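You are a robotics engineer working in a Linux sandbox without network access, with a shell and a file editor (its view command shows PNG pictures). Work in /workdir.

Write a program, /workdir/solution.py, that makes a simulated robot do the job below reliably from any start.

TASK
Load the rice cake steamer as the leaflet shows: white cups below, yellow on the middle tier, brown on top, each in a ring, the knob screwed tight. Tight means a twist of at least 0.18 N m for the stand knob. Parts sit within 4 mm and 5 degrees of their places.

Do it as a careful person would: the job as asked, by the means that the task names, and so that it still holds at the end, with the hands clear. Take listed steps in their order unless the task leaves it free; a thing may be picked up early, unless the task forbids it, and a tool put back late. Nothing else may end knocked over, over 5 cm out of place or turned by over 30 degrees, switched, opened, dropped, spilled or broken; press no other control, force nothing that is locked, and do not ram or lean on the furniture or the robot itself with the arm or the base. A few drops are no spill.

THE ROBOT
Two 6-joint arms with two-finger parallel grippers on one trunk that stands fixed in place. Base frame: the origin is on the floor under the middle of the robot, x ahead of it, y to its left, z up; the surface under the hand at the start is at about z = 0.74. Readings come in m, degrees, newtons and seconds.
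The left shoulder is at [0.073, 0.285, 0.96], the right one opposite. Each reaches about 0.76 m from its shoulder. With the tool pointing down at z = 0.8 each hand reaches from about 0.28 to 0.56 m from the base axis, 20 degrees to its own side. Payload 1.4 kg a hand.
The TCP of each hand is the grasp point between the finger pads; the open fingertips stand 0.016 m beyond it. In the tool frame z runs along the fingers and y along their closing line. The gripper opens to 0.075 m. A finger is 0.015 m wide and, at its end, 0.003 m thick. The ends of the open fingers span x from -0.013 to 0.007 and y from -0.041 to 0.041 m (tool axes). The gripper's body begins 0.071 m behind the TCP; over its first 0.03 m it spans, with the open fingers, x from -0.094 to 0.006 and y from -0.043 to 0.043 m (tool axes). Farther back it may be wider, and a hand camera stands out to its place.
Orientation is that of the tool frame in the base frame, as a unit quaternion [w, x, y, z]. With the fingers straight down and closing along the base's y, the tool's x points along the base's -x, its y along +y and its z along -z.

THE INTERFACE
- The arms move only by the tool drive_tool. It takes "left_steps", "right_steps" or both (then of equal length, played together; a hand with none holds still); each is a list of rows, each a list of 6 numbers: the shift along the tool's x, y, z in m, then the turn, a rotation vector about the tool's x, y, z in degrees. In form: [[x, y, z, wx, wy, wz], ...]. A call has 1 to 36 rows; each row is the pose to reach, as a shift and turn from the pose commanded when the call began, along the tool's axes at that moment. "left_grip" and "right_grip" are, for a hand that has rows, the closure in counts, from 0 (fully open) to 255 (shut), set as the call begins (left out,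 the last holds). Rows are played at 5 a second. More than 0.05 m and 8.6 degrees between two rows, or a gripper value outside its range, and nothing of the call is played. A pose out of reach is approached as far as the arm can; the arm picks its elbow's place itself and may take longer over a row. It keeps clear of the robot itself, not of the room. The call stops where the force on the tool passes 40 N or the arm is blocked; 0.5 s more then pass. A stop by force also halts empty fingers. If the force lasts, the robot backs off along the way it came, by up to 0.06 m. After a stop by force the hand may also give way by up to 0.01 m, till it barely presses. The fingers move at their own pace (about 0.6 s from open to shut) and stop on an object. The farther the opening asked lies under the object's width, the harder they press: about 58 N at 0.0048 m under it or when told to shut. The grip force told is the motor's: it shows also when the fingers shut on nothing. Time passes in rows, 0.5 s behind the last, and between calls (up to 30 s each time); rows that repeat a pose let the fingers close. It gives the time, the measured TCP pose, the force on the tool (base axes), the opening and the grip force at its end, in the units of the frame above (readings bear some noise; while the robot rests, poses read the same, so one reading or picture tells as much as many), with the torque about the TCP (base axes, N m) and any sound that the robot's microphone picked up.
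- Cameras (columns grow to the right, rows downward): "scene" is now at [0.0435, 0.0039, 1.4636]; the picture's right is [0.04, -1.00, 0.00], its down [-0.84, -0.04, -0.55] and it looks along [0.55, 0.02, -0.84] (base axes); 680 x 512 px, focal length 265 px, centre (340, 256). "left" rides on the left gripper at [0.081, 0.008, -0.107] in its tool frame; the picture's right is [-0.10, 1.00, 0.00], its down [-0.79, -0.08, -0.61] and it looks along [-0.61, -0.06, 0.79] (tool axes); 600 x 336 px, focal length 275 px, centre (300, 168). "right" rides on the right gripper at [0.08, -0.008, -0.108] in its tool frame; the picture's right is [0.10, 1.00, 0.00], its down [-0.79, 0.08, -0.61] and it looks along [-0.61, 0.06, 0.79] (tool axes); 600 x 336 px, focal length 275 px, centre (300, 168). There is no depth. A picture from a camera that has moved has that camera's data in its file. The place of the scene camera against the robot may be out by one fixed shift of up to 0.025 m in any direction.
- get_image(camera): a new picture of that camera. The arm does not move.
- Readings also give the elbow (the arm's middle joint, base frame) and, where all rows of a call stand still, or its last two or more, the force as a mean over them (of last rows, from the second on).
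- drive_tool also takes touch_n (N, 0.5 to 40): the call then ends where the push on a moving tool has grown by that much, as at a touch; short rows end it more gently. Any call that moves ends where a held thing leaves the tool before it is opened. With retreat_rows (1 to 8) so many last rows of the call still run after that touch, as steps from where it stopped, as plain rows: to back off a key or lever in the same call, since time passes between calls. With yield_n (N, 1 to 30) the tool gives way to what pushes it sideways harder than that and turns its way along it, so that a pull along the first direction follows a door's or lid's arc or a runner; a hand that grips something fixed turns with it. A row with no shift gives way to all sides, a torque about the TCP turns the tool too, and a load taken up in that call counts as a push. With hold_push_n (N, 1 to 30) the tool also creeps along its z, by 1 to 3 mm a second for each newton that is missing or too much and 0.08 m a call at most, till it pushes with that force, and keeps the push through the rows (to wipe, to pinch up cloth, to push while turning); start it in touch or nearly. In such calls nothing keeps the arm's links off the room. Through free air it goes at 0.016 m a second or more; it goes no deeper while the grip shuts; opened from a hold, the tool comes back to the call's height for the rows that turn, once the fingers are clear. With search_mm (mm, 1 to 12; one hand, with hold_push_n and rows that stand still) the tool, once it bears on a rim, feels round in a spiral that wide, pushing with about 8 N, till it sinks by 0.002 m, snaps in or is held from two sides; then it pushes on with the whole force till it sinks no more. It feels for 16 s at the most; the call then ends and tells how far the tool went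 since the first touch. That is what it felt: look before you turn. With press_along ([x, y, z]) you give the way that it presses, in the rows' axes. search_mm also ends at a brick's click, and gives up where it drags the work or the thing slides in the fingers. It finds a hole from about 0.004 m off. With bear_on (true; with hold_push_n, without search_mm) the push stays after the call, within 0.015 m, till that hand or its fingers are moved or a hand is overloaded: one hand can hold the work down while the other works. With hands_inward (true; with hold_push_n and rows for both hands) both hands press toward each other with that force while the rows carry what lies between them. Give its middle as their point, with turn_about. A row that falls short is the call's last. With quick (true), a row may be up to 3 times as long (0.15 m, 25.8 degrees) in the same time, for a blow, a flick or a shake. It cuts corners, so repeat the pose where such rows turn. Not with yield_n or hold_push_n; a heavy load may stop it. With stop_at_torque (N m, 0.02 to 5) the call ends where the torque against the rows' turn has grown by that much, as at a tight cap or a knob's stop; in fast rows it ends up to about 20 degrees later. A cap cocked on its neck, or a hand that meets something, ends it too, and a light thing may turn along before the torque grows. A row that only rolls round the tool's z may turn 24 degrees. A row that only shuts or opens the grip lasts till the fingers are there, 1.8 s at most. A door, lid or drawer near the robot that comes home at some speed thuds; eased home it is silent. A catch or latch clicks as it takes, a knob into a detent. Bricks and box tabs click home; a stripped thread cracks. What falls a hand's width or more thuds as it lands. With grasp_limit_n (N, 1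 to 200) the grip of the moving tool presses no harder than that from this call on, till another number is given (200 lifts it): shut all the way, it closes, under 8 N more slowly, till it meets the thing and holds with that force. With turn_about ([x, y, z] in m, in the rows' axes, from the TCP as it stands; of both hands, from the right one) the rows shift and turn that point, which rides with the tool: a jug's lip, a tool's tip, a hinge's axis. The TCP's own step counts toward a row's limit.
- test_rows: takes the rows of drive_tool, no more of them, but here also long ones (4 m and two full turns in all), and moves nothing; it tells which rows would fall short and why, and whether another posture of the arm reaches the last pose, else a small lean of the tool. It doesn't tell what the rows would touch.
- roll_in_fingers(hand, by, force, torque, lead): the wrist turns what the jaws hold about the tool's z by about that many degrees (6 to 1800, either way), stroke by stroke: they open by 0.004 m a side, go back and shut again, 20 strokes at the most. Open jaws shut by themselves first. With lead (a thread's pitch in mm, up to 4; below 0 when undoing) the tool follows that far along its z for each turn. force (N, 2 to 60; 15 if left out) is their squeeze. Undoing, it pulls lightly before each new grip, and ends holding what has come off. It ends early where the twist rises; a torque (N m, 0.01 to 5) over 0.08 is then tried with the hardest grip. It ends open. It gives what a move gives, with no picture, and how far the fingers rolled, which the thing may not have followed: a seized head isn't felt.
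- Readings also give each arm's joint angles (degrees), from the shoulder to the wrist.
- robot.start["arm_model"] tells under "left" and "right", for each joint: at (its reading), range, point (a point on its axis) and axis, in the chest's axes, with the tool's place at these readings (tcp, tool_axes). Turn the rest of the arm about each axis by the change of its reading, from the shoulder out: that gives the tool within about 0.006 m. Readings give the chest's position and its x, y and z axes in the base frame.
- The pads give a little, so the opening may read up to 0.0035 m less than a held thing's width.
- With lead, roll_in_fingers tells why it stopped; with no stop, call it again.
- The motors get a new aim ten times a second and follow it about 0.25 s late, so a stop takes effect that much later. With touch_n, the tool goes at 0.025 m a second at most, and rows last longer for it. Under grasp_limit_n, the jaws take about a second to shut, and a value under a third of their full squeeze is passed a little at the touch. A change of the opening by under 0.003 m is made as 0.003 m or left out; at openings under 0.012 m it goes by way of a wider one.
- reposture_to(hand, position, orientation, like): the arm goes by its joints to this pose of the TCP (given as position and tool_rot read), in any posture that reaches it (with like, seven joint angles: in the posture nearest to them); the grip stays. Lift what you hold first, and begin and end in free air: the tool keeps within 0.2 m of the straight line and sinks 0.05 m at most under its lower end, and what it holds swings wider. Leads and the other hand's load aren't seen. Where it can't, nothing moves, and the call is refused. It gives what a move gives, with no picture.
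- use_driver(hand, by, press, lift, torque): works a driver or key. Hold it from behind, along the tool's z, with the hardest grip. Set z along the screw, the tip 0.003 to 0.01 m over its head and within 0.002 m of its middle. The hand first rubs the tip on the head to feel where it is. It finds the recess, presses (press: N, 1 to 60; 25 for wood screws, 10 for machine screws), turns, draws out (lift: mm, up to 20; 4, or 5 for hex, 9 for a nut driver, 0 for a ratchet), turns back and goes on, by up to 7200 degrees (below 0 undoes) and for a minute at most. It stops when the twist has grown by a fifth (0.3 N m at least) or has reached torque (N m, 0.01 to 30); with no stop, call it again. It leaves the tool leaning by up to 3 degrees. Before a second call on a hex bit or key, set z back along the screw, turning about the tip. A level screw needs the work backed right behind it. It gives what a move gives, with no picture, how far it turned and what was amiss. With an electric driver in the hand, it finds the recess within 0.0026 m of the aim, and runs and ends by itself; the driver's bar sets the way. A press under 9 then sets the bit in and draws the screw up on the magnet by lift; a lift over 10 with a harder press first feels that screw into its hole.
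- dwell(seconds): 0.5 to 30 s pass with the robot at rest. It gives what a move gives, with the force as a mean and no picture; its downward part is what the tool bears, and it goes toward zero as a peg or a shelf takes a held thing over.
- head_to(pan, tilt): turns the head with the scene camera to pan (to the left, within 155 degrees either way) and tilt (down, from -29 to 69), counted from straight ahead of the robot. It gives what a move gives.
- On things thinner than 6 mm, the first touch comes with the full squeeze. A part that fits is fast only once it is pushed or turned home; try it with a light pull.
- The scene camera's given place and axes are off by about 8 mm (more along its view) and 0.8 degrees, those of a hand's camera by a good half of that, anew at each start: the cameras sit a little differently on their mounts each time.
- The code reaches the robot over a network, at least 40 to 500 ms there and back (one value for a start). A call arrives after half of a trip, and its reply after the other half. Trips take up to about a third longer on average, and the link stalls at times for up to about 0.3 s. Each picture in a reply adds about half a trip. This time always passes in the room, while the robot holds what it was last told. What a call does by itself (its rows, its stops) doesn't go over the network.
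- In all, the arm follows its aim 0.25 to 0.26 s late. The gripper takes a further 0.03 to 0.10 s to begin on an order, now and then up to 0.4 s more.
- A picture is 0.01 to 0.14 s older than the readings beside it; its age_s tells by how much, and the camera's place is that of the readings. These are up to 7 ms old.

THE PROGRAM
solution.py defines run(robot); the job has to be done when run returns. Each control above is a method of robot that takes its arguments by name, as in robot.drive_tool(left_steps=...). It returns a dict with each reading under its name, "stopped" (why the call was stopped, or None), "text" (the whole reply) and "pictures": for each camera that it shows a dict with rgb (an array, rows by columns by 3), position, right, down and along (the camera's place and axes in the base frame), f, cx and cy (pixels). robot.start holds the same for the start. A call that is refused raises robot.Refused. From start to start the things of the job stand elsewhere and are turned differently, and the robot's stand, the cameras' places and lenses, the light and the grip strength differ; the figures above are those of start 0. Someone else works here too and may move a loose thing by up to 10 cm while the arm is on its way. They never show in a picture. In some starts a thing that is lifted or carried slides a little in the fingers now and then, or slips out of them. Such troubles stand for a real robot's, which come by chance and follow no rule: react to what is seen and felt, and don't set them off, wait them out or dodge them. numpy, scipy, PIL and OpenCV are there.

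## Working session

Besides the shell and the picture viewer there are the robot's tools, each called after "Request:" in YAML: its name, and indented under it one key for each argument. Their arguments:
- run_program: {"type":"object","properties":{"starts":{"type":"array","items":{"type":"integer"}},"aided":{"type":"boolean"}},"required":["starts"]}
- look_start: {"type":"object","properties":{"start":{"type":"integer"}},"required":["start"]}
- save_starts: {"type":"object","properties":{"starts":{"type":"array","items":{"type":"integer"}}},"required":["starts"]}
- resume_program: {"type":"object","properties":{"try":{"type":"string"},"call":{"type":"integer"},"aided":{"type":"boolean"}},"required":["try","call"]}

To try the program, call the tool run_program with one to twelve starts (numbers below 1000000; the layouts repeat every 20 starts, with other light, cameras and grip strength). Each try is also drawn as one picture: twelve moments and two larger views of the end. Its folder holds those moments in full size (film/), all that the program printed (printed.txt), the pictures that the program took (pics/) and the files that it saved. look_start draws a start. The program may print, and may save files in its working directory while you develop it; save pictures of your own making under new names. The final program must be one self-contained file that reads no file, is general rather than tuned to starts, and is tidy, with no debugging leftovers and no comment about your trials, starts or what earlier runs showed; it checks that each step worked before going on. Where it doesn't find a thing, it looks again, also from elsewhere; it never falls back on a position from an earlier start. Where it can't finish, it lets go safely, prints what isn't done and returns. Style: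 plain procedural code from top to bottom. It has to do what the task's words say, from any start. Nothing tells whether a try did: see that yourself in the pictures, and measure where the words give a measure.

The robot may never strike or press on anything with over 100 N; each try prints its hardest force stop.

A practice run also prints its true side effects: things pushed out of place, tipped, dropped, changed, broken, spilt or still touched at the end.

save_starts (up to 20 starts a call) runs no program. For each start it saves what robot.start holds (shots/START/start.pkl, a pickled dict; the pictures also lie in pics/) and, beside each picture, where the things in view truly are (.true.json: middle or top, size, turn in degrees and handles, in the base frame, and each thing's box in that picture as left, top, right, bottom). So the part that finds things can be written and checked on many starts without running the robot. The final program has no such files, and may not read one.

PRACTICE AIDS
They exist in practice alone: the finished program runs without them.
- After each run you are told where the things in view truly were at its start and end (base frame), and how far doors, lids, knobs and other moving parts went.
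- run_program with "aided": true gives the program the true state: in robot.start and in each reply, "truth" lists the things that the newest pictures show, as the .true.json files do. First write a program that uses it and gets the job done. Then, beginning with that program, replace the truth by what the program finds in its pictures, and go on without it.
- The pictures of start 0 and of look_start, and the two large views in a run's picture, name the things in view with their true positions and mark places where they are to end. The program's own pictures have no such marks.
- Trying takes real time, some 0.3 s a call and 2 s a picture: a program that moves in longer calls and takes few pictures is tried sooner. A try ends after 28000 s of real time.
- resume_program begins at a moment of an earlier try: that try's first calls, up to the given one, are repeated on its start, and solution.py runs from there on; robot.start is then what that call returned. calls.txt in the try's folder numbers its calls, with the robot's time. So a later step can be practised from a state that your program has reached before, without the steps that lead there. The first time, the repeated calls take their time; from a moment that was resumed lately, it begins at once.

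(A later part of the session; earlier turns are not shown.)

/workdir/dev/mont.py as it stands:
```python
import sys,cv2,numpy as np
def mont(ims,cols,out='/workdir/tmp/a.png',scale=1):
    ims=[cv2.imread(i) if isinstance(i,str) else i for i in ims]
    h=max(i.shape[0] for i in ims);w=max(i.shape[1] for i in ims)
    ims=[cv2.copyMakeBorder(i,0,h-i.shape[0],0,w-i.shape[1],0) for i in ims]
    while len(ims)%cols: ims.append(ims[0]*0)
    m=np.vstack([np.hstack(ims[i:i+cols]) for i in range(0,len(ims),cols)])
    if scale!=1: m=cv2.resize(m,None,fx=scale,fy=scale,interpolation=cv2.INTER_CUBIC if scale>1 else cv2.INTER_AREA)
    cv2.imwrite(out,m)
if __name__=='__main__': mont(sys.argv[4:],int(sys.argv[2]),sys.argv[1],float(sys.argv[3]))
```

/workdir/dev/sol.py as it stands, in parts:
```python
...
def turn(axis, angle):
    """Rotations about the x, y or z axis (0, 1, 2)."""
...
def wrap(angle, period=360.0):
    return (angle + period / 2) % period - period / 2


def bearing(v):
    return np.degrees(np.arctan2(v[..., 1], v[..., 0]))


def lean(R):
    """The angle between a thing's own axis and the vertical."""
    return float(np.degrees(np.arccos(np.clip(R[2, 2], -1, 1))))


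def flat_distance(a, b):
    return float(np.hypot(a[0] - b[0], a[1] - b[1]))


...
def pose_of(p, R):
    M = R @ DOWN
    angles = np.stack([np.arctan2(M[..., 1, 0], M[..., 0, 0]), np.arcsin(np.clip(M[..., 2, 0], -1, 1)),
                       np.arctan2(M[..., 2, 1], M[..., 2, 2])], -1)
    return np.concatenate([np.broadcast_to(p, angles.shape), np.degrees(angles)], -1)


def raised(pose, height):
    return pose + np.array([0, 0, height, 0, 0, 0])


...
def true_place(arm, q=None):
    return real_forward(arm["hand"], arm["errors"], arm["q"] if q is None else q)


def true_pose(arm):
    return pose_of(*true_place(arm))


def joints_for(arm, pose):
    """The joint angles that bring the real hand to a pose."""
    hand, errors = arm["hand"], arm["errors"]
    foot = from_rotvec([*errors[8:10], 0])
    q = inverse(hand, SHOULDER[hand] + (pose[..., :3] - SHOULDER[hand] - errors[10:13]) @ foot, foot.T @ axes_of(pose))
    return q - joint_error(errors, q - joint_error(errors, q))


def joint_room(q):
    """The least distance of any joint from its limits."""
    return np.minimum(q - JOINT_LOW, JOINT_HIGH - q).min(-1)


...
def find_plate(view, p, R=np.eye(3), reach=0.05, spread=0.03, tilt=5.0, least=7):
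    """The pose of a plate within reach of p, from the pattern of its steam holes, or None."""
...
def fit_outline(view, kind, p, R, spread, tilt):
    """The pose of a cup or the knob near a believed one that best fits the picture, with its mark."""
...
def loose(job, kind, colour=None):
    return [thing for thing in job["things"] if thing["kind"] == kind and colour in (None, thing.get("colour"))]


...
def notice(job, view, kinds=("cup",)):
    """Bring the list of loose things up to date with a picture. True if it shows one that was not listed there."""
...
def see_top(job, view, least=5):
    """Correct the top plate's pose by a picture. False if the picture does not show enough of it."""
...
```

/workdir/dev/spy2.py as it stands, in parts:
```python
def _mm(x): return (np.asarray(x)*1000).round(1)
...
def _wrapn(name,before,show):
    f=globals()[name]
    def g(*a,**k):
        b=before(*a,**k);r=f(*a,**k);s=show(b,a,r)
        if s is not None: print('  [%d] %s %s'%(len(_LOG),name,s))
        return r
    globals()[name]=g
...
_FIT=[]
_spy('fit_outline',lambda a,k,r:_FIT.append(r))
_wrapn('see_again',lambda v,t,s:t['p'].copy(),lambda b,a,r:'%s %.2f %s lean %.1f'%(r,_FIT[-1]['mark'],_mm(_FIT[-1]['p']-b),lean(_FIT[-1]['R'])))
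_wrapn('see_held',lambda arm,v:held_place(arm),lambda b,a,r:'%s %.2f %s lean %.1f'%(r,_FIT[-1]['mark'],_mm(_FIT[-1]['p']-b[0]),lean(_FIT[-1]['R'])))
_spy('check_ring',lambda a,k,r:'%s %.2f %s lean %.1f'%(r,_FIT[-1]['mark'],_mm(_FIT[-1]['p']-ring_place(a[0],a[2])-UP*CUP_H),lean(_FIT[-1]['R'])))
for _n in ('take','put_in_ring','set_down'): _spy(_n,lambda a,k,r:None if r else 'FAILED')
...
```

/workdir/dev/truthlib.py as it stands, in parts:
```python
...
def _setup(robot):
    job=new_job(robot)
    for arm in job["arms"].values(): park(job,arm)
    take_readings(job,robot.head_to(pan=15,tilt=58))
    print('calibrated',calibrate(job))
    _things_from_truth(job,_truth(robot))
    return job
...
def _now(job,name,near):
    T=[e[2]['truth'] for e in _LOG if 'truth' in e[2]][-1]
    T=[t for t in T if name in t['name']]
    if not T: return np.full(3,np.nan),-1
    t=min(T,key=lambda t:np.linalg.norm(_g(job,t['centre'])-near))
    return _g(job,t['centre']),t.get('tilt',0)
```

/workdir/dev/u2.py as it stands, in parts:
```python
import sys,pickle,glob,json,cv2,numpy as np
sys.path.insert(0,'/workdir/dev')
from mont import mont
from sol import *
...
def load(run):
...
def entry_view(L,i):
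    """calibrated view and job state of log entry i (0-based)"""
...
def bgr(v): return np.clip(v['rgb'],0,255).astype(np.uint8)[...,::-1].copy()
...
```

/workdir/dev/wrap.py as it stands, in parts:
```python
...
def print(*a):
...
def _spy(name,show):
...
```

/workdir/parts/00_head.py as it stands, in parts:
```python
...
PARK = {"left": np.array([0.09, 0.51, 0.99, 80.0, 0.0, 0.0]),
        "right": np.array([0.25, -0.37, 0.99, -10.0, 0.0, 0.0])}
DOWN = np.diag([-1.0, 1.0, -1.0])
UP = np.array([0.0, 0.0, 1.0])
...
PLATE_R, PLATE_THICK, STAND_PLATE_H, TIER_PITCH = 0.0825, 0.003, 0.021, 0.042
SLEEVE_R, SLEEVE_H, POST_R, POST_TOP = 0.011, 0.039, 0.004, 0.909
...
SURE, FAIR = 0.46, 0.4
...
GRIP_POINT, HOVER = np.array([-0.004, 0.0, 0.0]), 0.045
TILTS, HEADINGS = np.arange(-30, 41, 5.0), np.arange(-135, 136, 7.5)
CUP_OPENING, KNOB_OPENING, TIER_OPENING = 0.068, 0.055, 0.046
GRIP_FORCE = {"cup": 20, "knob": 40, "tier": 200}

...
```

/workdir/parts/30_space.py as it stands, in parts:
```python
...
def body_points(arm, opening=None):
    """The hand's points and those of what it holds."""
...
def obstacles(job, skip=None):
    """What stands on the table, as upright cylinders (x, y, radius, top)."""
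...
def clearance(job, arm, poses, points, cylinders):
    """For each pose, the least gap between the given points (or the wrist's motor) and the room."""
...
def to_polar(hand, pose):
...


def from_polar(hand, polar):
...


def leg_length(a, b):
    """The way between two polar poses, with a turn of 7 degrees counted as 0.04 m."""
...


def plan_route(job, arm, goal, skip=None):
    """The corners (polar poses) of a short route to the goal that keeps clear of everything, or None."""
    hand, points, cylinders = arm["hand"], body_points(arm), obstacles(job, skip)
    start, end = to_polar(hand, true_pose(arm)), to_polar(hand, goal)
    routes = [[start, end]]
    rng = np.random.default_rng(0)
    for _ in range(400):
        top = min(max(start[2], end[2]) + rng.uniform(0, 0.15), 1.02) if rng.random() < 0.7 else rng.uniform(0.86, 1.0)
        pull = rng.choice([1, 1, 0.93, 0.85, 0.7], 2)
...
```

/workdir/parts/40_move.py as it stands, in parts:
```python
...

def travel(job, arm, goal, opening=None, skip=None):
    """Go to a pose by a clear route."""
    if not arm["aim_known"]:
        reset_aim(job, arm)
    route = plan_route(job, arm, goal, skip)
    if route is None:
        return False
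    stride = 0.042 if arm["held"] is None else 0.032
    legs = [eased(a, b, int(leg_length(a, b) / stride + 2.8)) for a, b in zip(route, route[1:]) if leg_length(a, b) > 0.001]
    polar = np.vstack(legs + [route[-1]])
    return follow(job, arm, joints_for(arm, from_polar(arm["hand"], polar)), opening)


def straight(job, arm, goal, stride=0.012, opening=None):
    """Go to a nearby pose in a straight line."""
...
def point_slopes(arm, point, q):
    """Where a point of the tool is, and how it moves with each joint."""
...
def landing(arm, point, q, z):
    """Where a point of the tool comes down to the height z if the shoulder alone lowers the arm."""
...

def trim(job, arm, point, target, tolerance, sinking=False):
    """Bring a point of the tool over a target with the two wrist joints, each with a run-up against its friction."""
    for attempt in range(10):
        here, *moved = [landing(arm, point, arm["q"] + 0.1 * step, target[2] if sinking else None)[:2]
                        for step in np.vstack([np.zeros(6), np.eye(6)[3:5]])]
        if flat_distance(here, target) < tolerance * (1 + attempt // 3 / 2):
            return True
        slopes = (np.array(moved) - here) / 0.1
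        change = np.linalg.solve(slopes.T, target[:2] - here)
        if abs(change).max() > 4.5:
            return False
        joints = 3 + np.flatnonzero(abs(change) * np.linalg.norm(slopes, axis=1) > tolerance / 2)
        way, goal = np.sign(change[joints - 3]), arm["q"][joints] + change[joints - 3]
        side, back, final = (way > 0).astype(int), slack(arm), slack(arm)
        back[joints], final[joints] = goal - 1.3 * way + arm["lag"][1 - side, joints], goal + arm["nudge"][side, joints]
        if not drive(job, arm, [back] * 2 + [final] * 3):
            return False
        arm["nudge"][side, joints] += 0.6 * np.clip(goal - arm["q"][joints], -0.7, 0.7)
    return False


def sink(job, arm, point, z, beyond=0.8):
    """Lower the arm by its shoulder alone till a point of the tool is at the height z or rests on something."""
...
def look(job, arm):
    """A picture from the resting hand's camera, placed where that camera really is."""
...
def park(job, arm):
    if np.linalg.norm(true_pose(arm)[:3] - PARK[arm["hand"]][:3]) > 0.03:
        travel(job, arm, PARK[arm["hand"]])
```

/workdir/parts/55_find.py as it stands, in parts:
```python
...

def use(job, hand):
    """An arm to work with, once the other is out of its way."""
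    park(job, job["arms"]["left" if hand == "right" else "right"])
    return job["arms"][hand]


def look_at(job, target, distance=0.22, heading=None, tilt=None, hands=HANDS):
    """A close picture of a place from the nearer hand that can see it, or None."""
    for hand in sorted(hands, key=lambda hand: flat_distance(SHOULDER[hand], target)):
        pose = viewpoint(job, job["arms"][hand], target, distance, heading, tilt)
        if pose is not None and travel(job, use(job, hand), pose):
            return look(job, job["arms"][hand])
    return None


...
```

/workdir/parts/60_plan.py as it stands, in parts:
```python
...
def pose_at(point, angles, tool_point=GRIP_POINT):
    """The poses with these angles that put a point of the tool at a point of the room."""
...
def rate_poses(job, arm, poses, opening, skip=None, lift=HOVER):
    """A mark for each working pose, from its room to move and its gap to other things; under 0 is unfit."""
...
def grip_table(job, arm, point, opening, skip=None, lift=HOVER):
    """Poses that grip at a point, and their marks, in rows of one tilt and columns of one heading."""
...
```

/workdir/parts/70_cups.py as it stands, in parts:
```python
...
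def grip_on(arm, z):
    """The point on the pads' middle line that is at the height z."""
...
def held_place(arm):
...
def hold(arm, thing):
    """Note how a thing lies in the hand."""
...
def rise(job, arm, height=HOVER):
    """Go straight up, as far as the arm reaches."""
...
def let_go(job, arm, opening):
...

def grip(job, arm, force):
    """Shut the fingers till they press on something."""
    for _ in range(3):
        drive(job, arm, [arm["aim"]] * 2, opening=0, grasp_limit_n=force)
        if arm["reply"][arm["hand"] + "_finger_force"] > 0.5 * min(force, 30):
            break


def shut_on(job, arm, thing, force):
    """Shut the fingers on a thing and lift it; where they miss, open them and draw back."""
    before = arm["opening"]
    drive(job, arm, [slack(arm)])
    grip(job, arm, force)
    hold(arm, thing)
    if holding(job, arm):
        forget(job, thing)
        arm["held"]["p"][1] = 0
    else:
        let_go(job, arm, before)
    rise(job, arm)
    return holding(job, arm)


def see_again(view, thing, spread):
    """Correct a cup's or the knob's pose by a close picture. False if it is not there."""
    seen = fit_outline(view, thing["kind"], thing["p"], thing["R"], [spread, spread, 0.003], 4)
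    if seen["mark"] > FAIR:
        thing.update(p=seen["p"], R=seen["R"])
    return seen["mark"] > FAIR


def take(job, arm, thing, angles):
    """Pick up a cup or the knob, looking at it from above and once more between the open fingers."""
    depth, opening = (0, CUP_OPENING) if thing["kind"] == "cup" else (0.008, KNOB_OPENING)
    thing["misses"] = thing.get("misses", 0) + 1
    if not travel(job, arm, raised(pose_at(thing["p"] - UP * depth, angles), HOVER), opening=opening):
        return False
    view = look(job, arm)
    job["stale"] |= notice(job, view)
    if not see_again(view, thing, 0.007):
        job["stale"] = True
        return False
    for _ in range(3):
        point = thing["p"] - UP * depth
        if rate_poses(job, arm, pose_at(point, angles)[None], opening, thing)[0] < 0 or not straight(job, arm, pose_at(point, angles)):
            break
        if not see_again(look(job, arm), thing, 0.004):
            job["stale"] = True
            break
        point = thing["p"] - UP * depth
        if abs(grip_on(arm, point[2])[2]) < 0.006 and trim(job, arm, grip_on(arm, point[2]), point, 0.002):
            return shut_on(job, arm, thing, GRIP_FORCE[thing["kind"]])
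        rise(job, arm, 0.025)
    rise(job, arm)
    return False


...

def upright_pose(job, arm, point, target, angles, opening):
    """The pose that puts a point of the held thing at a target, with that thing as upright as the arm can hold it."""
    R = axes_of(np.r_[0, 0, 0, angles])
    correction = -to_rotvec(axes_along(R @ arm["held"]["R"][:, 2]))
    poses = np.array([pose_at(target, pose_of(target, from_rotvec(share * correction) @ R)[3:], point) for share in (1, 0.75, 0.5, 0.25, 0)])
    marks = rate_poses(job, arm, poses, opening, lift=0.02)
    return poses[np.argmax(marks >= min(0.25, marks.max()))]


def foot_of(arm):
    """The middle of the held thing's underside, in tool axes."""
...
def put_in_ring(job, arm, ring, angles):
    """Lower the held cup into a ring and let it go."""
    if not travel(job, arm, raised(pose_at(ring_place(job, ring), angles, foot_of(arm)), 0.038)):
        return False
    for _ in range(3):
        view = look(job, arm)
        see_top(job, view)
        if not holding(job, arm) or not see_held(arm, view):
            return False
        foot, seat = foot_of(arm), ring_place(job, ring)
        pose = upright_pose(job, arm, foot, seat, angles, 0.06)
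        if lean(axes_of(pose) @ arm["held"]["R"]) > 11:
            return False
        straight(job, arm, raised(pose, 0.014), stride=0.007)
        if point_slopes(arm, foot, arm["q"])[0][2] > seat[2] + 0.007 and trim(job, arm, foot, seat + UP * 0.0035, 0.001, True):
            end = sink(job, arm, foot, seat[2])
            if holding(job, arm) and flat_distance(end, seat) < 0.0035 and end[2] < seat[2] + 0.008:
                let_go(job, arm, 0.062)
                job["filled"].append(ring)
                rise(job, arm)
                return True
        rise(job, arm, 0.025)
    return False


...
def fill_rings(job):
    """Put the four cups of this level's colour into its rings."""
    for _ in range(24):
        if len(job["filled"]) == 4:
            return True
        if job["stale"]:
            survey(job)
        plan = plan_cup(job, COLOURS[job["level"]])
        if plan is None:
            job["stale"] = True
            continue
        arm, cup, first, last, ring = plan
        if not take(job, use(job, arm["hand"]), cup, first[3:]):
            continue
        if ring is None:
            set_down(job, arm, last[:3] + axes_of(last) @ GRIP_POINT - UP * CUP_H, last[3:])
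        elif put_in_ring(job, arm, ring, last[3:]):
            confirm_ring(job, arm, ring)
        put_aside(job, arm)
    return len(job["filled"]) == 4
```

Request:
run_program:
  starts: [22]
  aided: true

```text
start 22: the program ran to its end; ended at 223 s after 93 calls; force stops 0; side effects: none; picture: runs/018_start22/film.png
truly, at the start (base frame, m): steamer stand middle [0.365, 0.053, 0.829], turned -90.0 degrees; white batter cup middle [0.232, -0.249, 0.764], turned -62.0 degrees; white batter cup middle [0.224, 0.08, 0.764], turned -98.0 degrees; white batter cup middle [0.44, -0.172, 0.764], turned 90.0 degrees; white batter cup middle [0.446, -0.275, 0.764], turned -169.0 degrees; steamer tier middle [0.42, 0.253, 0.771], turned -70.0 degrees; yellow batter cup middle [0.472, -0.363, 0.764], turned -91.0 degrees; yellow batter cup middle [0.345, -0.332, 0.764], turned 90.0 degrees; yellow batter cup middle [0.344, -0.404, 0.754], turned 22.0 degrees; yellow batter cup middle [0.348, -0.228, 0.764], turned 132.0 degrees; steamer tier middle [0.27, 0.388, 0.771], turned -50.0 degrees; brown batter cup middle [0.213, -0.367, 0.764], turned -13.0 degrees; brown batter cup middle [0.316, -0.118, 0.764], turned 178.0 degrees; brown batter cup middle [0.47, -0.093, 0.764], turned 175.0 degrees; brown batter cup middle [0.21, -0.167, 0.764], turned -144.0 degrees; stand knob middle [0.236, 0.182, 0.762], turned -102.0 degrees
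truly, at the end (base frame, m): steamer stand middle [0.365, 0.053, 0.829], turned -90.0 degrees; white batter cup middle [0.224, 0.08, 0.764], turned -98.0 degrees; white batter cup middle [0.328, 0.089, 0.785], turned -80.0 degrees; steamer tier middle [0.42, 0.253, 0.771], turned -70.0 degrees; yellow batter cup middle [0.472, -0.363, 0.764], turned -91.0 degrees; yellow batter cup middle [0.345, -0.332, 0.764], turned 90.0 degrees; yellow batter cup middle [0.344, -0.404, 0.754], turned 22.0 degrees; steamer tier middle [0.27, 0.388, 0.771], turned -50.0 degrees; brown batter cup middle [0.213, -0.367, 0.764], turned -13.0 degrees; brown batter cup middle [0.316, -0.118, 0.764], turned 178.0 degrees; brown batter cup middle [0.21, -0.167, 0.764], turned -144.0 degrees; stand knob middle [0.236, 0.182, 0.762], turned -102.0 degrees; blue prep board middle [0.345, 0.053, 0.745], turned -90.0 degrees; rice cake steamer leaflet middle [0.658, 0.155, 0.873], turned -94.0 degrees
calibrated True
filled False
```

```bash
cd /workdir; head -50 runs/018*/debug.txt | cut -c1-150
```

```text
  [40] adjust n=15 max=2.1 med=1.1 (1.4s)
calibrated True
  [41] notice fresh (2.7s)
  [41] survey True n=15 missing [] (2.7s)
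  [41] plan_cup right cup [ 0.444 -0.274  0.778] take [4. 5.] leave [93.  5.] ring 1 (0.6s)
  [44] see_again True 0.70 [ 0.1  0.  -0.1] lean 1.0
  [47] see_again True 0.57 [-0.5 -0.1  1.7] lean 0.9
  [47] trim True n=0 from [-1.4  0.9] z 0.0 to [-1.4  0.9]
  [53] see_top True [-1.2  0.2 -0.9] 0.0
  [53] see_held True 0.72 [-0.1  0.6  0.3] lean 0.6
  [56] trim True n=2 from [-3.6 -5.3] z 8.7 to [ 0.7 -0.2]
  [57] sink n=1 off [-0.4  0.4 -1.1]
  [62] see_top True [ 0.8 -0.9  0.4] -0.1
  [62] check_ring True 0.70 [-0.1 -1.4 -0.8] lean 3.2 (0.1s)
  [62] plan_cup right cup [ 0.44  -0.175  0.777] take [18.  5.] leave [-2.  5.] ring 3 (0.4s)
  [62] travel FAILED [ 0.436  -0.176   0.8216 18.2565  5.      0.    ] (0.7s)
  [62] take FAILED (0.7s)
  [62] plan_cup left cup [0.224 0.079 0.778] take [-38.  -5.] leave [-92.  -5.] ring 2 (0.4s)
  [62] travel FAILED [  0.25  -0.37   0.99 -10.     0.     0.  ] (0.4s)
  [63] drive_tool None ['left hand out of reach, approached as far as the arm can: row 15 (row 15: the arm would meet the other arm; short by 0.033 m 
  [63] travel FAILED [  0.2206   0.0819   0.8236 -38.4191  -5.       0.    ] (0.0s)
  [63] take FAILED (0.0s)
  [63] plan_cup right cup [ 0.231 -0.249  0.778] take [17. -5.] leave [-2. -5.] ring 3 (0.4s)
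  [64] travel FAILED [ 0.2269 -0.2498  0.8237 16.7452 -5.      0.    ] (0.6s)
  [64] take FAILED (0.6s)
  [64] plan_cup right cup [ 0.44  -0.175  0.777] take [18.  5.] leave [-2.  5.] ring 3 (0.4s)
  [64] travel FAILED [ 0.436  -0.176   0.8216 18.2565  5.      0.    ] (0.7s)
  [64] take FAILED (0.7s)
  [64] plan_cup left cup [0.224 0.079 0.778] take [-38.  -5.] leave [-92.  -5.] ring 2 (0.4s)
  [64] travel FAILED [  0.25  -0.37   0.99 -10.     0.     0.  ] (0.4s)
  [66] drive_tool None ['left hand out of reach, approached as far as the arm can: row 15 (row 15: the arm would meet the other arm; short by 0.007 m 
  [66] travel FAILED [  0.2206   0.0819   0.8236 -38.4191  -5.       0.    ] (0.0s)
  [66] take FAILED (0.0s)
  [66] plan_cup right cup [ 0.231 -0.249  0.778] take [17. -5.] leave [-2. -5.] ring 3 (0.4s)
  [67] travel FAILED [ 0.2269 -0.2498  0.8237 16.7452 -5.      0.    ] (0.6s)
  [67] take FAILED (0.6s)
  [67] plan_cup right cup [ 0.44  -0.175  0.777] take [18.  5.] leave [-2.  5.] ring 3 (0.4s)
  [67] travel FAILED [ 0.436  -0.176   0.8216 18.2565  5.      0.    ] (0.7s)
  [67] take FAILED (0.7s)
  [67] plan_cup left cup [0.224 0.079 0.778] take [-38.  -5.] leave [-92.  -5.] ring 2 (0.5s)
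  [67] travel FAILED [  0.25  -0.37   0.99 -10.     0.     0.  ] (0.4s)
  [69] drive_tool None ['left hand out of reach, approached as far as the arm can: row 15 (row 15: the arm would meet the other arm; short by 0.006 m 
  [69] travel FAILED [  0.2206   0.0819   0.8236 -38.4191  -5.       0.    ] (0.0s)
  [69] take FAILED (0.0s)
  [69] plan_cup right cup [ 0.231 -0.249  0.778] take [17. -5.] leave [-2. -5.] ring 3 (0.5s)
  [70] travel FAILED [ 0.2269 -0.2498  0.8237 16.7452 -5.      0.    ] (0.6s)
  [70] take FAILED (0.6s)
  [70] plan_cup right cup [ 0.44  -0.175  0.777] take [18.  5.] leave [-2.  5.] ring 3 (0.4s)
  [70] travel FAILED [ 0.436  -0.176   0.8216 18.2565  5.      0.    ] (0.6s)
  [70] take FAILED (0.6s)
```

```bash
cd /workdir; python3 - <<'E'
s=open('parts/30_space.py').read()
a=s.index('def plan_route')
s=s[:a]+'''def grow_route(start, end, low, high, free_share, rng):
    """Grow two random trees, from the start and from the end, till they meet; give the corners between, or None."""
    trees = [([start], [None]), ([end], [None])]
    for step in range(700):
        nodes = trees[step % 2][0]
        target = rng.uniform(low, high)
        if rng.random() < 0.5:
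            target = np.clip(nodes[rng.integers(len(nodes))] + rng.normal(size=6) * 0.04 / POLAR_SCALE * (rng.random(6) < 0.5), low, high)
        for joining, (nodes, parents) in enumerate((trees[step % 2], trees[1 - step % 2])):
            near = np.linalg.norm((nodes - target) * POLAR_SCALE, axis=1).argmin()
            share = free_share(nodes[near], target)
            if share < 0.1:
                break
            target = nodes[near] + (1 if share == 1 else 0.7 * share) * (target - nodes[near])
            nodes.append(target)
            parents.append(near)
            if joining and share == 1:
                halves = [[len(nodes) - 1] for nodes, _ in trees]
                for half, (_, parents) in zip(halves, trees):
                    while half[-1]:
                        half.append(parents[half[-1]])
                return [trees[0][0][i] for i in halves[0][::-1]] + [trees[1][0][i] for i in halves[1][1:]]
    return None


def shorten(route, free_share, rng):
    """Drop corners from a route, and pull the others toward the line between their neighbours."""
    for _ in range(5):
        i = 0
        while i < len(route) - 2:
            reach = next((j for j in range(len(route) - 1, i + 1, -1) if free_share(route[i], route[j]) == 1), i + 1)
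            route, i = route[:i + 1] + route[reach:], i + 1
        for i in list(range(1, len(route) - 1)) * 5:
            between = route[i - 1] + rng.uniform(0.2, 0.8) * (route[i + 1] - route[i - 1])
            corner = route[i] + rng.uniform(0.2, 1) * (between - route[i]) * (rng.random(6) < 0.5)
            if free_share(route[i - 1], corner) == free_share(corner, route[i + 1]) == 1:
                route[i] = corner
    return route


def plan_route(job, arm, goal):
    """The corners (polar poses) of a short route to the goal that keeps clear of everything, or None."""
    hand, points, cylinders = arm["hand"], body_points(arm), obstacles(job)
    start, end = to_polar(hand, true_pose(arm)), to_polar(hand, goal)
    ends = from_polar(hand, np.array([start, end]))
    end_gaps, end_room = clearance(job, arm, ends, points, cylinders), joint_room(joints_for(arm, ends))

    def free_share(a, b):
        poses = from_polar(hand, np.linspace(a, b, int(np.linalg.norm((b - a) * POLAR_SCALE) / 0.01) + 2)[1:])
        away = np.linalg.norm(poses[:, None, :3] - ends[:, :3], axis=2) + 0.001 * abs(wrap(poses[:, None, 3] - ends[:, 3]))
        needed = np.minimum((np.minimum(end_gaps - 0.002, 0.01) + 10 * margin * np.maximum(away - 0.03, 0)).min(1), margin)
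        free = joint_room(joints_for(arm, poses)) > np.minimum((end_room - 0.5 + 20 * away).min(1), 1)
        free &= clearance(job, arm, poses, points, cylinders) >= needed
        return 1 if free.all() else free.argmin() / len(free)

    slant = 15 * (arm["held"] is None)
    low = np.minimum(np.minimum(start, end) - [0.12, 20, 0.01, 45, slant, 0], [0.3, 180, 2, 180, 90, 90])
    high = np.maximum(np.maximum(start, end) + [0.03, 20, 0.05, 45, slant, 0], [0, -180, 1.0, -180, -90, -90])
    rng = np.random.default_rng(int(arm["reply"]["time_s"] * 10))
    for margin in (0.022, 0.015, 0.009):
        route = [start, end] if free_share(start, end) == 1 else grow_route(start, end, np.maximum(low, [0.2] + [-180] * 5), high, free_share, rng)
        if route is not None:
            return shorten(route, free_share, rng)
    return None


'''
open('parts/30_space.py','w').write(s)
s=open('parts/00_head.py').read()
s=s.replace('DOWN = np','POLAR_SCALE = np.array([1, 0.007, 1, 0.002, 0.002, 0.002])\nDOWN = np')
open('parts/00_head.py','w').write(s)
s=open('parts/40_move.py').read()
s=s.replace('def travel(job, arm, goal, opening=None, skip=None):','def travel(job, arm, goal, opening=None):').replace('plan_route(job, arm, goal, skip)','plan_route(job, arm, goal)')
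s=s.replace('''    """Go to a pose by a clear route."""
''','''    """Go to a pose by a clear route, once the other arm is out of the way."""
    other = job["arms"]["left" if arm["hand"] == "right" else "right"]
    if goal is not PARK[arm["hand"]] and not park(job, other):
        return False
''')
s=s.replace('''    if np.linalg.norm(true_pose(arm)[:3] - PARK[arm["hand"]][:3]) > 0.03:
        travel(job, arm, PARK[arm["hand"]])''','''    return np.linalg.norm(true_pose(arm)[:3] - PARK[arm["hand"]][:3]) < 0.03 or travel(job, arm, PARK[arm["hand"]])''')
open('parts/40_move.py','w').write(s)
s=open('parts/55_find.py').read()
a=s.index('def use(');b=s.index('def look_at')
s=s[:a]+s[b:]
s=s.replace('use(job, hand)','job["arms"][hand]')
open('parts/55_find.py','w').write(s)
s=open('parts/70_cups.py').read()
s=s.replace('use(job, arm["hand"])','arm')
open('parts/70_cups.py','w').write(s)
E
./build.sh dev/spy1.py dev/spy2.py; cd dev; cat > t26.py <<'E'
from u2 import *
import time
L=load('018');v,job=entry_view(L,61);arm=job['arms']['right']
print(true_pose(arm))
for t in (1,2,3):
  arm['reply']={'time_s':t}
  for g in (PARK['right'],np.array([0.436,-0.176,0.8216,18,5,0])):
    t0=time.time();r=plan_route(job,arm,g);print('%.1fs'%(time.time()-t0),None if r is None else '%.2f'%sum(leg_length(a,b) for a,b in zip(r,r[1:])));print(np.array(r)[1:-1].round(2))
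E
python3 t26.py
```

```text
[ 0.326   0.0802  0.8315 92.3738  3.3186  1.3368]
0.2s 0.83
[[ 0.32 72.81  0.99 17.11  1.02  0.62]]
0.3s 0.55
[[ 0.44 58.8   0.86 41.45  8.    0.98]
 [ 0.38 55.2   0.88 26.98 19.72  0.46]]
0.2s 0.71
[[ 0.44 58.55  0.86 32.83  1.25  0.95]
 [ 0.28 53.69  0.95 19.1   0.5   0.26]]
0.2s 0.54
[[ 0.42 59.64  0.88 37.35  2.21  1.  ]
 [ 0.4  53.43  0.91  8.93  4.29  0.72]]
0.2s 0.73
[[ 0.49 52.58  0.86 44.05  2.92  1.3 ]
 [ 0.28 26.59  0.93 28.12  1.16  0.65]]
0.2s 0.67
[[ 0.4  66.32  1.   33.72  4.37  0.33]]
```

Request:
run_program:
  starts: [22]
  aided: true

```text
start 22: the program ran to its end; ended at 411 s after 205 calls; force stops 0; side effects: none; picture: runs/019_start22/film.png
truly, at the start (base frame, m): steamer stand middle [0.365, 0.053, 0.829], turned -90.0 degrees; white batter cup middle [0.232, -0.249, 0.764], turned -62.0 degrees; white batter cup middle [0.224, 0.08, 0.764], turned -98.0 degrees; white batter cup middle [0.44, -0.172, 0.764], turned 90.0 degrees; white batter cup middle [0.446, -0.275, 0.764], turned -169.0 degrees; steamer tier middle [0.42, 0.253, 0.771], turned -70.0 degrees; yellow batter cup middle [0.472, -0.363, 0.764], turned -91.0 degrees; yellow batter cup middle [0.345, -0.332, 0.764], turned 90.0 degrees; yellow batter cup middle [0.344, -0.404, 0.754], turned 22.0 degrees; yellow batter cup middle [0.348, -0.228, 0.764], turned 132.0 degrees; steamer tier middle [0.27, 0.388, 0.771], turned -50.0 degrees; brown batter cup middle [0.213, -0.367, 0.764], turned -13.0 degrees; brown batter cup middle [0.316, -0.118, 0.764], turned 178.0 degrees; brown batter cup middle [0.47, -0.093, 0.764], turned 175.0 degrees; brown batter cup middle [0.21, -0.167, 0.764], turned -144.0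 degrees; stand knob middle [0.236, 0.182, 0.762], turned -102.0 degrees
truly, at the end (base frame, m): steamer stand middle [0.365, 0.053, 0.829], turned -90.0 degrees; white batter cup middle [0.4, 0.09, 0.785], turned 121.0 degrees; white batter cup middle [0.328, 0.018, 0.785], turned -152.0 degrees; white batter cup middle [0.327, 0.089, 0.785], turned 164.0 degrees; white batter cup middle [0.401, 0.015, 0.785], turned -175.0 degrees; steamer tier middle [0.42, 0.253, 0.771], turned -70.0 degrees; yellow batter cup middle [0.472, -0.363, 0.764], turned -91.0 degrees; yellow batter cup middle [0.345, -0.332, 0.764], turned 90.0 degrees; yellow batter cup middle [0.344, -0.404, 0.754], turned 22.0 degrees; yellow batter cup middle [0.348, -0.228, 0.764], turned 132.0 degrees; steamer tier middle [0.27, 0.388, 0.771], turned -50.0 degrees; brown batter cup middle [0.213, -0.367, 0.764], turned -13.0 degrees; brown batter cup middle [0.316, -0.118, 0.764], turned 178.0 degrees; brown batter cup middle [0.47, -0.093, 0.764], turned 175.0 degrees; brown batter cup middle [0.21, -0.167, 0.764], turned -144.0 degrees; stand knob middle [0.236, 0.182, 0.762], turned -102.0 degrees
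calibrated True
filled True
```

```bash
cd /workdir; head -60 runs/019*/debug.txt | cut -c1-150
```

```text
  [39] adjust n=16 max=1.8 med=1.2 (1.5s)
calibrated True
  [40] notice fresh (2.6s)
  [40] survey True n=15 missing [] (2.6s)
  [40] plan_cup right cup [ 0.44  -0.172  0.778] take [19.  5.] leave [93.  5.] ring 1 (0.5s)
  [43] see_again True 0.67 [ 0.   0.  -0.1] lean 1.9
  [46] see_again True 0.61 [-0.3 -0.6  1.3] lean 0.2
  [46] trim True n=0 from [-1.8  0.1] z 0.0 to [-1.8  0.1]
  [52] see_top True [ 0.3 -0.4 -0.6] -0.1
  [52] see_held True 0.72 [-0.   1.   0.1] lean 0.9
  [54] trim True n=1 from [-1.8 -5. ] z 10.8 to [-0.4  0.5]
  [55] sink n=1 off [ 0.4  0.4 -0.7]
  [62] see_top True [ 0.5 -0.1  0.3] 0.0
  [62] check_ring True 0.72 [-1.  -0.2 -2. ] lean 2.9 (0.1s)
  [62] plan_cup right cup [ 0.446 -0.275  0.778] take [4. 5.] leave [-2.  5.] ring 3 (0.4s)
  [65] see_again True 0.69 [ 0.1  0.  -0.2] lean 2.1
  [68] see_again True 0.54 [-0.1  0.7  0.3] lean 0.3
  [68] trim True n=0 from [-1.9 -0.7] z 0.0 to [-1.9 -0.7]
  [74] see_top True [-1.2  1.   0. ] 0.1
  [74] see_held True 0.46 [ 0.  -0.3  0.8] lean 1.1
  [77] trim True n=2 from [-2.3 -4.6] z 8.0 to [ 0.2 -0.7]
  [78] sink n=1 off [-0.6  0.2 -0.2]
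  [83] see_top True [ 0.4 -1.4  0.5] -0.2
  [83] check_ring True 0.69 [-0.5 -1.1 -2.3] lean 1.2 (0.1s)
  [83] plan_cup left cup [0.224 0.078 0.778] take [-39.  -5.] leave [-92.  -5.] ring 2 (0.3s)
  [88] see_again True 0.67 [ 0.  -0.  -0.2] lean 0.7
  [91] see_again True 0.67 [ 0.8  0.6 -0. ] lean 1.2
  [91] trim True n=0 from [-0.8  0.8] z 0.0 to [-0.8  0.8]
  [97] see_top True [-0.1  2.2 -0.3] 0.1
  [97] see_held True 0.56 [-0.4  0.4 -0.2] lean 1.4
  [100] trim True n=2 from [-3.5  4.7] z 8.9 to [ 0.2 -0.6]
  [101] sink n=1 off [0.6 0.8 0.2]
  [105] see_top True [ 0.3  0.4 -0.1] 0.2
  [105] check_ring None 0.57 [-0.6  1.6 -1.2] lean 2.6 (0.1s)
  [108] see_top True [ 0.3 -1.3 -0.1] -0.2
  [108] check_ring True 0.55 [ 0.1  0.1 -3.5] lean 0.4 (0.1s)
  [108] plan_cup left cup [ 0.233 -0.25   0.778] take [-133.   40.] leave [-122.   40.] ring 0 (0.1s)
  [111] see_again True 0.61 [0.3 0.2 0.2] lean 1.4
  [114] see_again True 0.44 [-0.3 -0.1 -0.9] lean 0.4
  [117] trim True n=3 from [1.  3.1] z 0.0 to [0.6 0.6]
  [123] see_top True [-0.4 -0.3  1.1] 0.3
  [123] see_held False 0.36 [0.5 1.6 0.9] lean 1.6
  [123] put_in_ring FAILED (0.5s)
  [126] sink n=1 off [ 0.6 -0.5 -1.1]
  [128] plan_cup left cup [0.307 0.171 0.778] take [-35.   5.] leave [28.  5.] ring 0 (0.2s)
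  [131] see_again True 0.69 [ 0.2 -0.1 -0.4] lean 2.5
  [134] see_again True 0.63 [ 0.3 -0.1  0.7] lean 1.2
  [134] trim True n=0 from [-1.4  0.4] z 0.0 to [-1.4  0.4]
  [140] see_top True [0.1 0.  0.6] -0.7
  [140] see_held True 0.46 [ 0.8 -0.3 -6.4] lean 2.8
  [142] trim True n=1 from [-4.2  1.8] z 9.7 to [-0.1  0.6]
  [143] sink n=1 off [ 0.1 -0.7  1. ]
  [148] see_top True [ 0.6  0.1 -1.4] 0.6
  [148] check_ring False 0.56 [0.6 0.8 0.8] lean 6.7 (0.1s)
  [148] plan_cup right cup [0.403 0.091 0.8  ] take [64. 10.] leave [64. 10.] ring 0 (0.2s)
  [153] see_again True 0.61 [ 1.1  0.7 -3. ] lean 8.5
  [156] see_again True 0.62 [-0.8  1.3  0.4] lean 8.3
  [156] trim True n=0 from [-0.9 -1.6] z 0.0 to [-0.9 -1.6]
  [162] see_top True [ 0.6 -0.2 -0.3] -0.0
  [162] see_held True 0.51 [-0.7 -0.4  2.1] lean 7.2
```

```bash
cd /workdir; tail -n +61 runs/019*/debug.txt | cut -c1-150; cd dev; cat > crops.py <<'E'
# crops.py run idx... : crops around the picture's middle (indices as printed in debug.txt)
from u2 import *
L=load(sys.argv[1]);ims=[]
for i in map(int,sys.argv[2:]):
    v,jb=entry_view(L,i-1);a=bgr(v)[20:260,170:450];a=cv2.resize(a,None,fx=1.35,fy=1.35,interpolation=cv2.INTER_CUBIC);cv2.putText(a,str(i),(5,20),0,0.6,(0,255,0),2);ims.append(a)
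mont(ims,4)
E
python3 crops.py 019 62 74 108 114 123 140 148 153
```

```text
  [166] see_top True [-0.2 -0.8  1.1] 0.4
  [166] see_held True 0.52 [-0.1 -0.4  0.4] lean 4.3
  [171] see_top True [-0.5  0.3 -0.5] -0.4
  [171] see_held True 0.52 [-0.  -0.1  0. ] lean 4.8
  [173] put_in_ring FAILED (0.4s)
  [176] sink n=1 off [-0.3 -1.3 -1.8]
  [178] plan_cup left cup [0.238 0.066 0.778] take [-15.  -5.] leave [-2. -5.] ring 0 (0.2s)
  [183] see_again True 0.66 [ 0.1  0.  -0.1] lean 0.9
  [186] see_again True 0.67 [0.1 0.4 0.2] lean 0.8
  [186] trim True n=0 from [-0.5 -0.6] z 0.0 to [-0.5 -0.6]
  [192] see_top True [-1.5  0.8  0.2] -0.2
  [192] see_held True 0.63 [ 0.1 -0.3  0.2] lean 0.3
  [194] trim True n=1 from [-3.2  2.3] z 8.1 to [-0.5 -0.6]
  [195] sink n=1 off [0.5 0.3 0.2]
  [200] see_top True [ 0.6  0.7 -0.1] 0.2
  [200] check_ring None 0.65 [-0.8 -0.3 -3.9] lean 0.4 (0.1s)
  [203] see_top True [-0.3 -1.1 -0.4] -0.2
  [203] check_ring True 0.50 [-0.8 -0.6 -3. ] lean 0.7 (0.1s)
filled True
```

View /workdir/tmp/a.png

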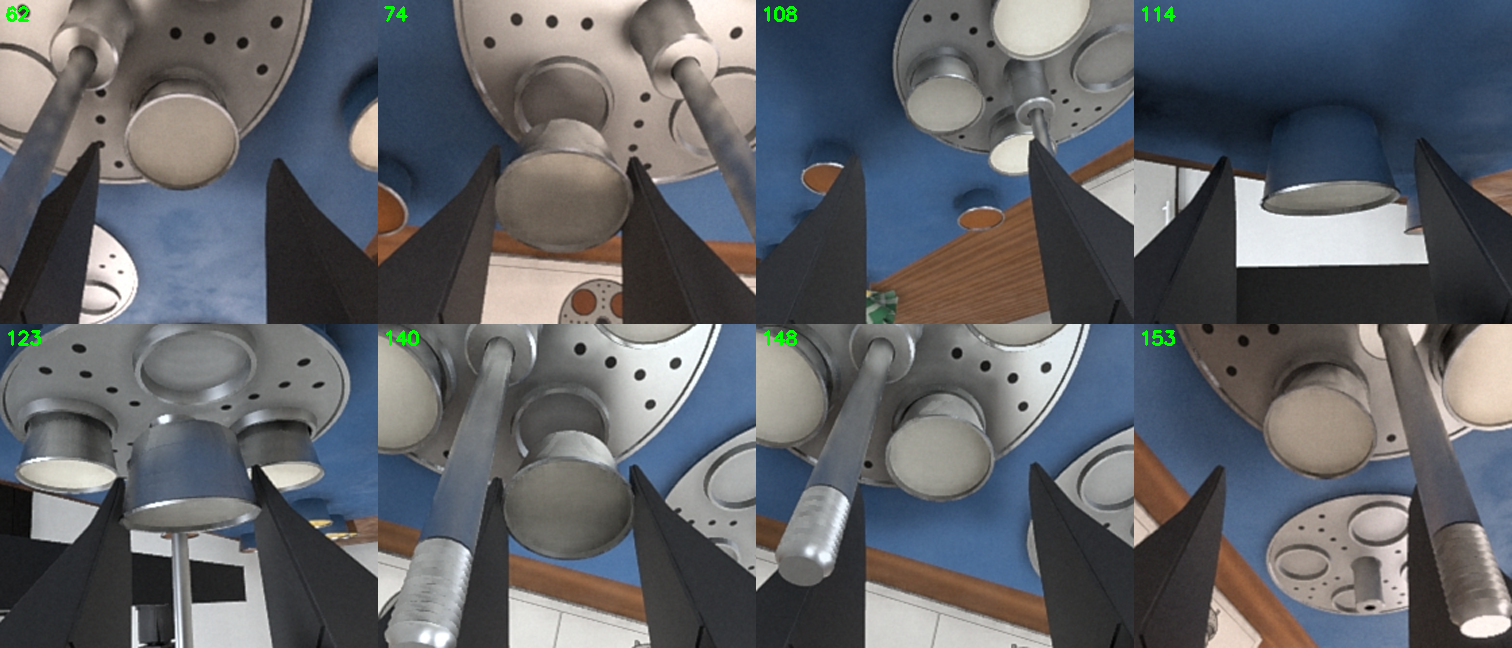

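```bash
cd /workdir; python3 - <<'E'
s=open('parts/70_cups.py').read()
a=s.index('def see_again');b=s.index('def upright_pose')
s=s[:a]+'''def see_again(view, thing, spread, tilt=4):
    """Correct a thing's pose by a close picture. False if it is not there."""
    if thing["kind"] == "tier":
        seen = find_plate(view, thing["p"], thing["R"], 3 * spread, spread, tilt)
    else:
        seen = fit_outline(view, thing["kind"], thing["p"], thing["R"], [spread, spread, min(spread, 0.003 + tilt / 4000)], tilt)
    if seen is None or seen.get("mark", 1) < FAIR:
        return False
    thing.update(p=seen["p"], R=seen["R"])
    return True


def grip_place(thing):
    return thing["p"] + GRIP_HEIGHTS[thing["kind"]] * thing["R"][:, 2]


def take(job, arm, thing, angles):
    """Pick a thing up, looking at it from above and once more between the open fingers."""
    opening = OPENINGS[thing["kind"]]
    thing["misses"] = thing.get("misses", 0) + 1
    if not travel(job, arm, raised(pose_at(grip_place(thing), angles), HOVER), opening=opening):
        return False
    view = look(job, arm)
    job["stale"] |= notice(job, view)
    if not see_again(view, thing, 0.007):
        job["stale"] = True
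        return False
    for _ in range(3):
        pose = pose_at(grip_place(thing), angles)
        if rate_poses(job, arm, pose[None], opening, thing)[0] < 0 or not straight(job, arm, pose):
            break
        if not see_again(look(job, arm), thing, 0.004):
            job["stale"] = True
            break
        place = grip_place(thing)
        if abs(grip_on(arm, place[2])[2]) < 0.006 and trim(job, arm, grip_on(arm, place[2]), place, 0.002):
            return shut_on(job, arm, thing)
        rise(job, arm, 0.025)
    rise(job, arm)
    return False


def see_held(arm, view):
    """Correct how a thing lies in the hand, in which it may have slid."""
    p, R = held_place(arm)
    thing = dict(arm["held"], p=p, R=R)
    seen = see_again(view, thing, 0.003, 6) or see_again(view, thing, 0.007, 15)
    hold(arm, thing)
    return seen


'''+s[b:]
s=s.replace('def shut_on(job, arm, thing, force):','def shut_on(job, arm, thing):').replace('''    grip(job, arm, force)
    hold''','''    grip(job, arm, GRIP_FORCES[thing["kind"]])
    hold''').replace('''        arm["held"]["p"][1] = 0
''','''        arm["held"]["p"][1] -= grip_place(arm["held"])[1]
''')
s=s.replace('CUP_OPENING','OPENINGS["cup"]')
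s=s.replace('straight(job, arm, raised(pose, 0.014), stride=0.007)','straight(job, arm, swung_up(arm, pose, 0.014), stride=0.007)')
open('parts/70_cups.py','w').write(s)
s=open('parts/60_plan.py').read()
s=s.replace('CUP_OPENING','OPENINGS["cup"]')
open('parts/60_plan.py','w').write(s)
s=open('parts/40_move.py').read()
s=s.replace('''def trim(''','''def swung_up(arm, pose, height):
    """The pose from which the shoulder alone lowers the arm by this height to a given pose."""
    q = joints_for(arm, pose)
    q[1] += height / point_slopes(arm, GRIP_POINT, q)[1][1, 2]
    return pose_of(*true_place(arm, q))


def trim(''')
open('parts/40_move.py','w').write(s)
s=open('parts/00_head.py').read()
s=s.replace('''CUP_OPENING, KNOB_OPENING, TIER_OPENING = 0.068, 0.055, 0.046
GRIP_FORCE = {''','''OPENINGS = {"cup": 0.068, "knob": 0.052, "tier": 0.046}
GRIP_HEIGHTS = {"cup": 0.0, "knob": -0.007, "tier": 0.031}
GRIP_FORCES = {''')
open('parts/00_head.py','w').write(s)
E
cat > parts/75_tiers.py <<'E'
# ---------------------------------------------------------------- the tiers

def plan_tier(job):
    """(arm, tier, angles to take it, angles to leave it), with its rings over those below where that can be done."""
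    seat, options = job["top"]["p"] + UP * (TIER_PITCH + GRIP_HEIGHTS["tier"]), []
    for arm in job["arms"].values():
        leaves, leave_marks = grip_table(job, arm, seat, 0.04, lift=POST_TOP + 0.048 - seat[2])
        for tier in loose(job, "tier"):
            takes, take_marks = grip_table(job, arm, grip_place(tier), OPENINGS["tier"], tier)
            askew = wrap(bearing((job["top"]["R"].T @ tier["R"])[:, 0]) + leaves[0, None, :, 3] - takes[0, :, None, 3], 90)
            marks = np.minimum(take_marks[:, :, None], leave_marks[:, None, :]) * np.where(abs(askew) <= 3.75, 1, 0.3)
            tilt, first, last = np.unravel_index(marks.argmax(), marks.shape)
            angles = leaves[tilt, last, 3:] - [np.clip(askew[first, last], -3.75, 3.75), 0, 0]
            options.append((marks.max() / (1 + tier.get("misses", 0)), (arm, tier, takes[tilt, first, 3:], angles)))
    mark, plan = max(options, key=lambda option: option[0], default=(0, None))
    return plan if mark > 0 else None


def post_tip(job):
    return np.r_[job["top"]["p"][:2], POST_TOP]


E
cat > dev/e8.py <<'E'
def dev_main(robot):
    job=_setup(robot);rng=np.random.default_rng(1)
    for level in (0,1):
        arm,tier,a1,a2=plan_tier(job);print(' plan',arm['hand'],a1,a2)
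        tip=post_tip(job)
        travel(job,arm,pose_at(tip+UP*0.045,a2),opening=0.06);look(job,arm)
        if not take(job,arm,tier,a1): return
        see_held(arm,look(job,arm))
        travel(job,arm,raised(pose_at(tip,a2,foot_of(arm)),0.022))
        for k in range(24 if level==0 else 1):
            if k%4==0: see_held(arm,look(job,arm))
            foot=foot_of(arm);a=rng.uniform(0,6.28);off=(k>0 and k<23)*rng.uniform(0.001,0.004)*np.array([np.cos(a),np.sin(a),0])
            pose=upright_pose(job,arm,foot,tip+off,a2,0.03)
            straight(job,arm,swung_up(arm,pose,0.008),stride=0.006)
            trim(job,arm,foot,tip+off,0.0006,True)
            land=landing(arm,foot,arm['q'],tip[2])
            end=sink(job,arm,foot,tip[2]-0.008)
            c,t=_now(job,'tier',tip);cs,ts=_now(job,'steamer stand',tip)
            print(' T',k,'land',_mm(land-tip)[:2],'%.1f'%(1000*flat_distance(land,tip)),'end',_mm(end-tip),'true',_mm(c-UP*0.021-tip),t,'stand',_mm(cs-tip)[:2],ts,arm['reply'][arm['hand']+'_wrist_force'])
            if level==0 and k<23: straight(job,arm,raised(pose,0.022))
        if end[2]>tip[2]-0.004: return
        seat=job['top']['p']+UP*SLEEVE_H
        for z in np.linspace(end[2],seat[2]-0.002,4)[1:]:
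            straight(job,arm,pose_at(np.r_[tip[:2],z],pose[3:],foot),stride=0.006)
            c,t=_now(job,'tier',np.r_[tip[:2],z]);cs,ts=_now(job,'steamer stand',tip)
            print(' D own',_mm(point_slopes(arm,foot,arm['q'])[0]-[*tip[:2],z]),'true',_mm(c-UP*0.021-[*tip[:2],z]),t,'stand',_mm(cs-tip)[:2],ts,arm['reply'][arm['hand']+'_wrist_force'])
        p,R=held_place(arm)
        let_go(job,arm,0.046);rise(job,arm)
        job['top']=dict(p=job['top']['p']+UP*TIER_PITCH,R=turn(2,bearing(R[:,0])));job['level']+=1
        see_top(job,look(job,arm))
    park(job,arm)
E
python3 - <<'E'
s=open('/workdir/dev/spy2.py').read()
a=s.index("_wrapn('see_again'");b=s.index("_spy('check_ring'")
s=s[:a]+'''_spy('find_plate',lambda a,k,r:_FIT.append(dict(r,mark=r['holes']) if r else dict(p=a[1],R=np.eye(3),mark=0)))
_wrapn('see_again',lambda v,t,*s:t['p'].copy(),lambda b,a,r:'%s %s %.2f %s lean %.1f'%('held' if len(a)>3 else '',r,_FIT[-1]['mark'],_mm(_FIT[-1]['p']-b),lean(_FIT[-1]['R'])))
_spy('straight',lambda a,k,r:None if r and np.linalg.norm(true_pose(a[1])[:3]-a[2][:3])<0.006 else '%s off %s room %.1f'%(r,_mm(true_pose(a[1])[:3]-a[2][:3]),joint_room(a[1]['q'])))
'''+s[b:]
open('/workdir/dev/spy2.py','w').write(s)
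E
./build.sh dev/spy1.py dev/spy2.py dev/truthlib.py dev/e8.py
```

```text
(no output)
```

Request:
run_program:
  starts: [22]
  aided: true

```text
start 22: the program ran to its end; ended at 442 s after 233 calls; force stops 0; side effects: cups tier2 is still touched; picture: runs/020_start22/film.png
truly, at the start (base frame, m): steamer stand middle [0.365, 0.053, 0.829], turned -90.0 degrees; white batter cup middle [0.232, -0.249, 0.764], turned -62.0 degrees; white batter cup middle [0.224, 0.08, 0.764], turned -98.0 degrees; white batter cup middle [0.44, -0.172, 0.764], turned 90.0 degrees; white batter cup middle [0.446, -0.275, 0.764], turned -169.0 degrees; steamer tier middle [0.42, 0.253, 0.771], turned -70.0 degrees; yellow batter cup middle [0.472, -0.363, 0.764], turned -91.0 degrees; yellow batter cup middle [0.345, -0.332, 0.764], turned 90.0 degrees; yellow batter cup middle [0.344, -0.404, 0.754], turned 22.0 degrees; yellow batter cup middle [0.348, -0.228, 0.764], turned 132.0 degrees; steamer tier middle [0.27, 0.388, 0.771], turned -50.0 degrees; brown batter cup middle [0.213, -0.367, 0.764], turned -13.0 degrees; brown batter cup middle [0.316, -0.118, 0.764], turned 178.0 degrees; brown batter cup middle [0.47, -0.093, 0.764], turned 175.0 degrees; brown batter cup middle [0.21, -0.167, 0.764], turned -144.0 degrees; stand knob middle [0.236, 0.182, 0.762], turned -102.0 degrees
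truly, at the end (base frame, m): steamer stand middle [0.352, -0.001, 0.829], turned -91.0 degrees; white batter cup middle [0.232, -0.249, 0.764], turned -62.0 degrees; white batter cup middle [0.224, 0.08, 0.764], turned -98.0 degrees; white batter cup middle [0.44, -0.172, 0.764], turned 90.0 degrees; white batter cup middle [0.446, -0.275, 0.764], turned -169.0 degrees; steamer tier middle [0.42, 0.253, 0.771], turned -70.0 degrees; yellow batter cup middle [0.472, -0.363, 0.764], turned -91.0 degrees; yellow batter cup middle [0.345, -0.332, 0.764], turned 90.0 degrees; yellow batter cup middle [0.344, -0.404, 0.754], turned 22.0 degrees; yellow batter cup middle [0.348, -0.228, 0.764], turned 132.0 degrees; steamer tier middle [0.364, 0.05, 0.931], turned -174.0 degrees; brown batter cup middle [0.213, -0.367, 0.764], turned -13.0 degrees; brown batter cup middle [0.316, -0.118, 0.764], turned 178.0 degrees; brown batter cup middle [0.47, -0.093, 0.764], turned 175.0 degrees; brown batter cup middle [0.21, -0.167, 0.764], turned -144.0 degrees; stand knob middle [0.236, 0.182, 0.762], turned -102.0 degrees
calibrated True
gauge rot 0.19 shift (-0.1-0.3j) resid [0.3 0.1 0.3]
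```

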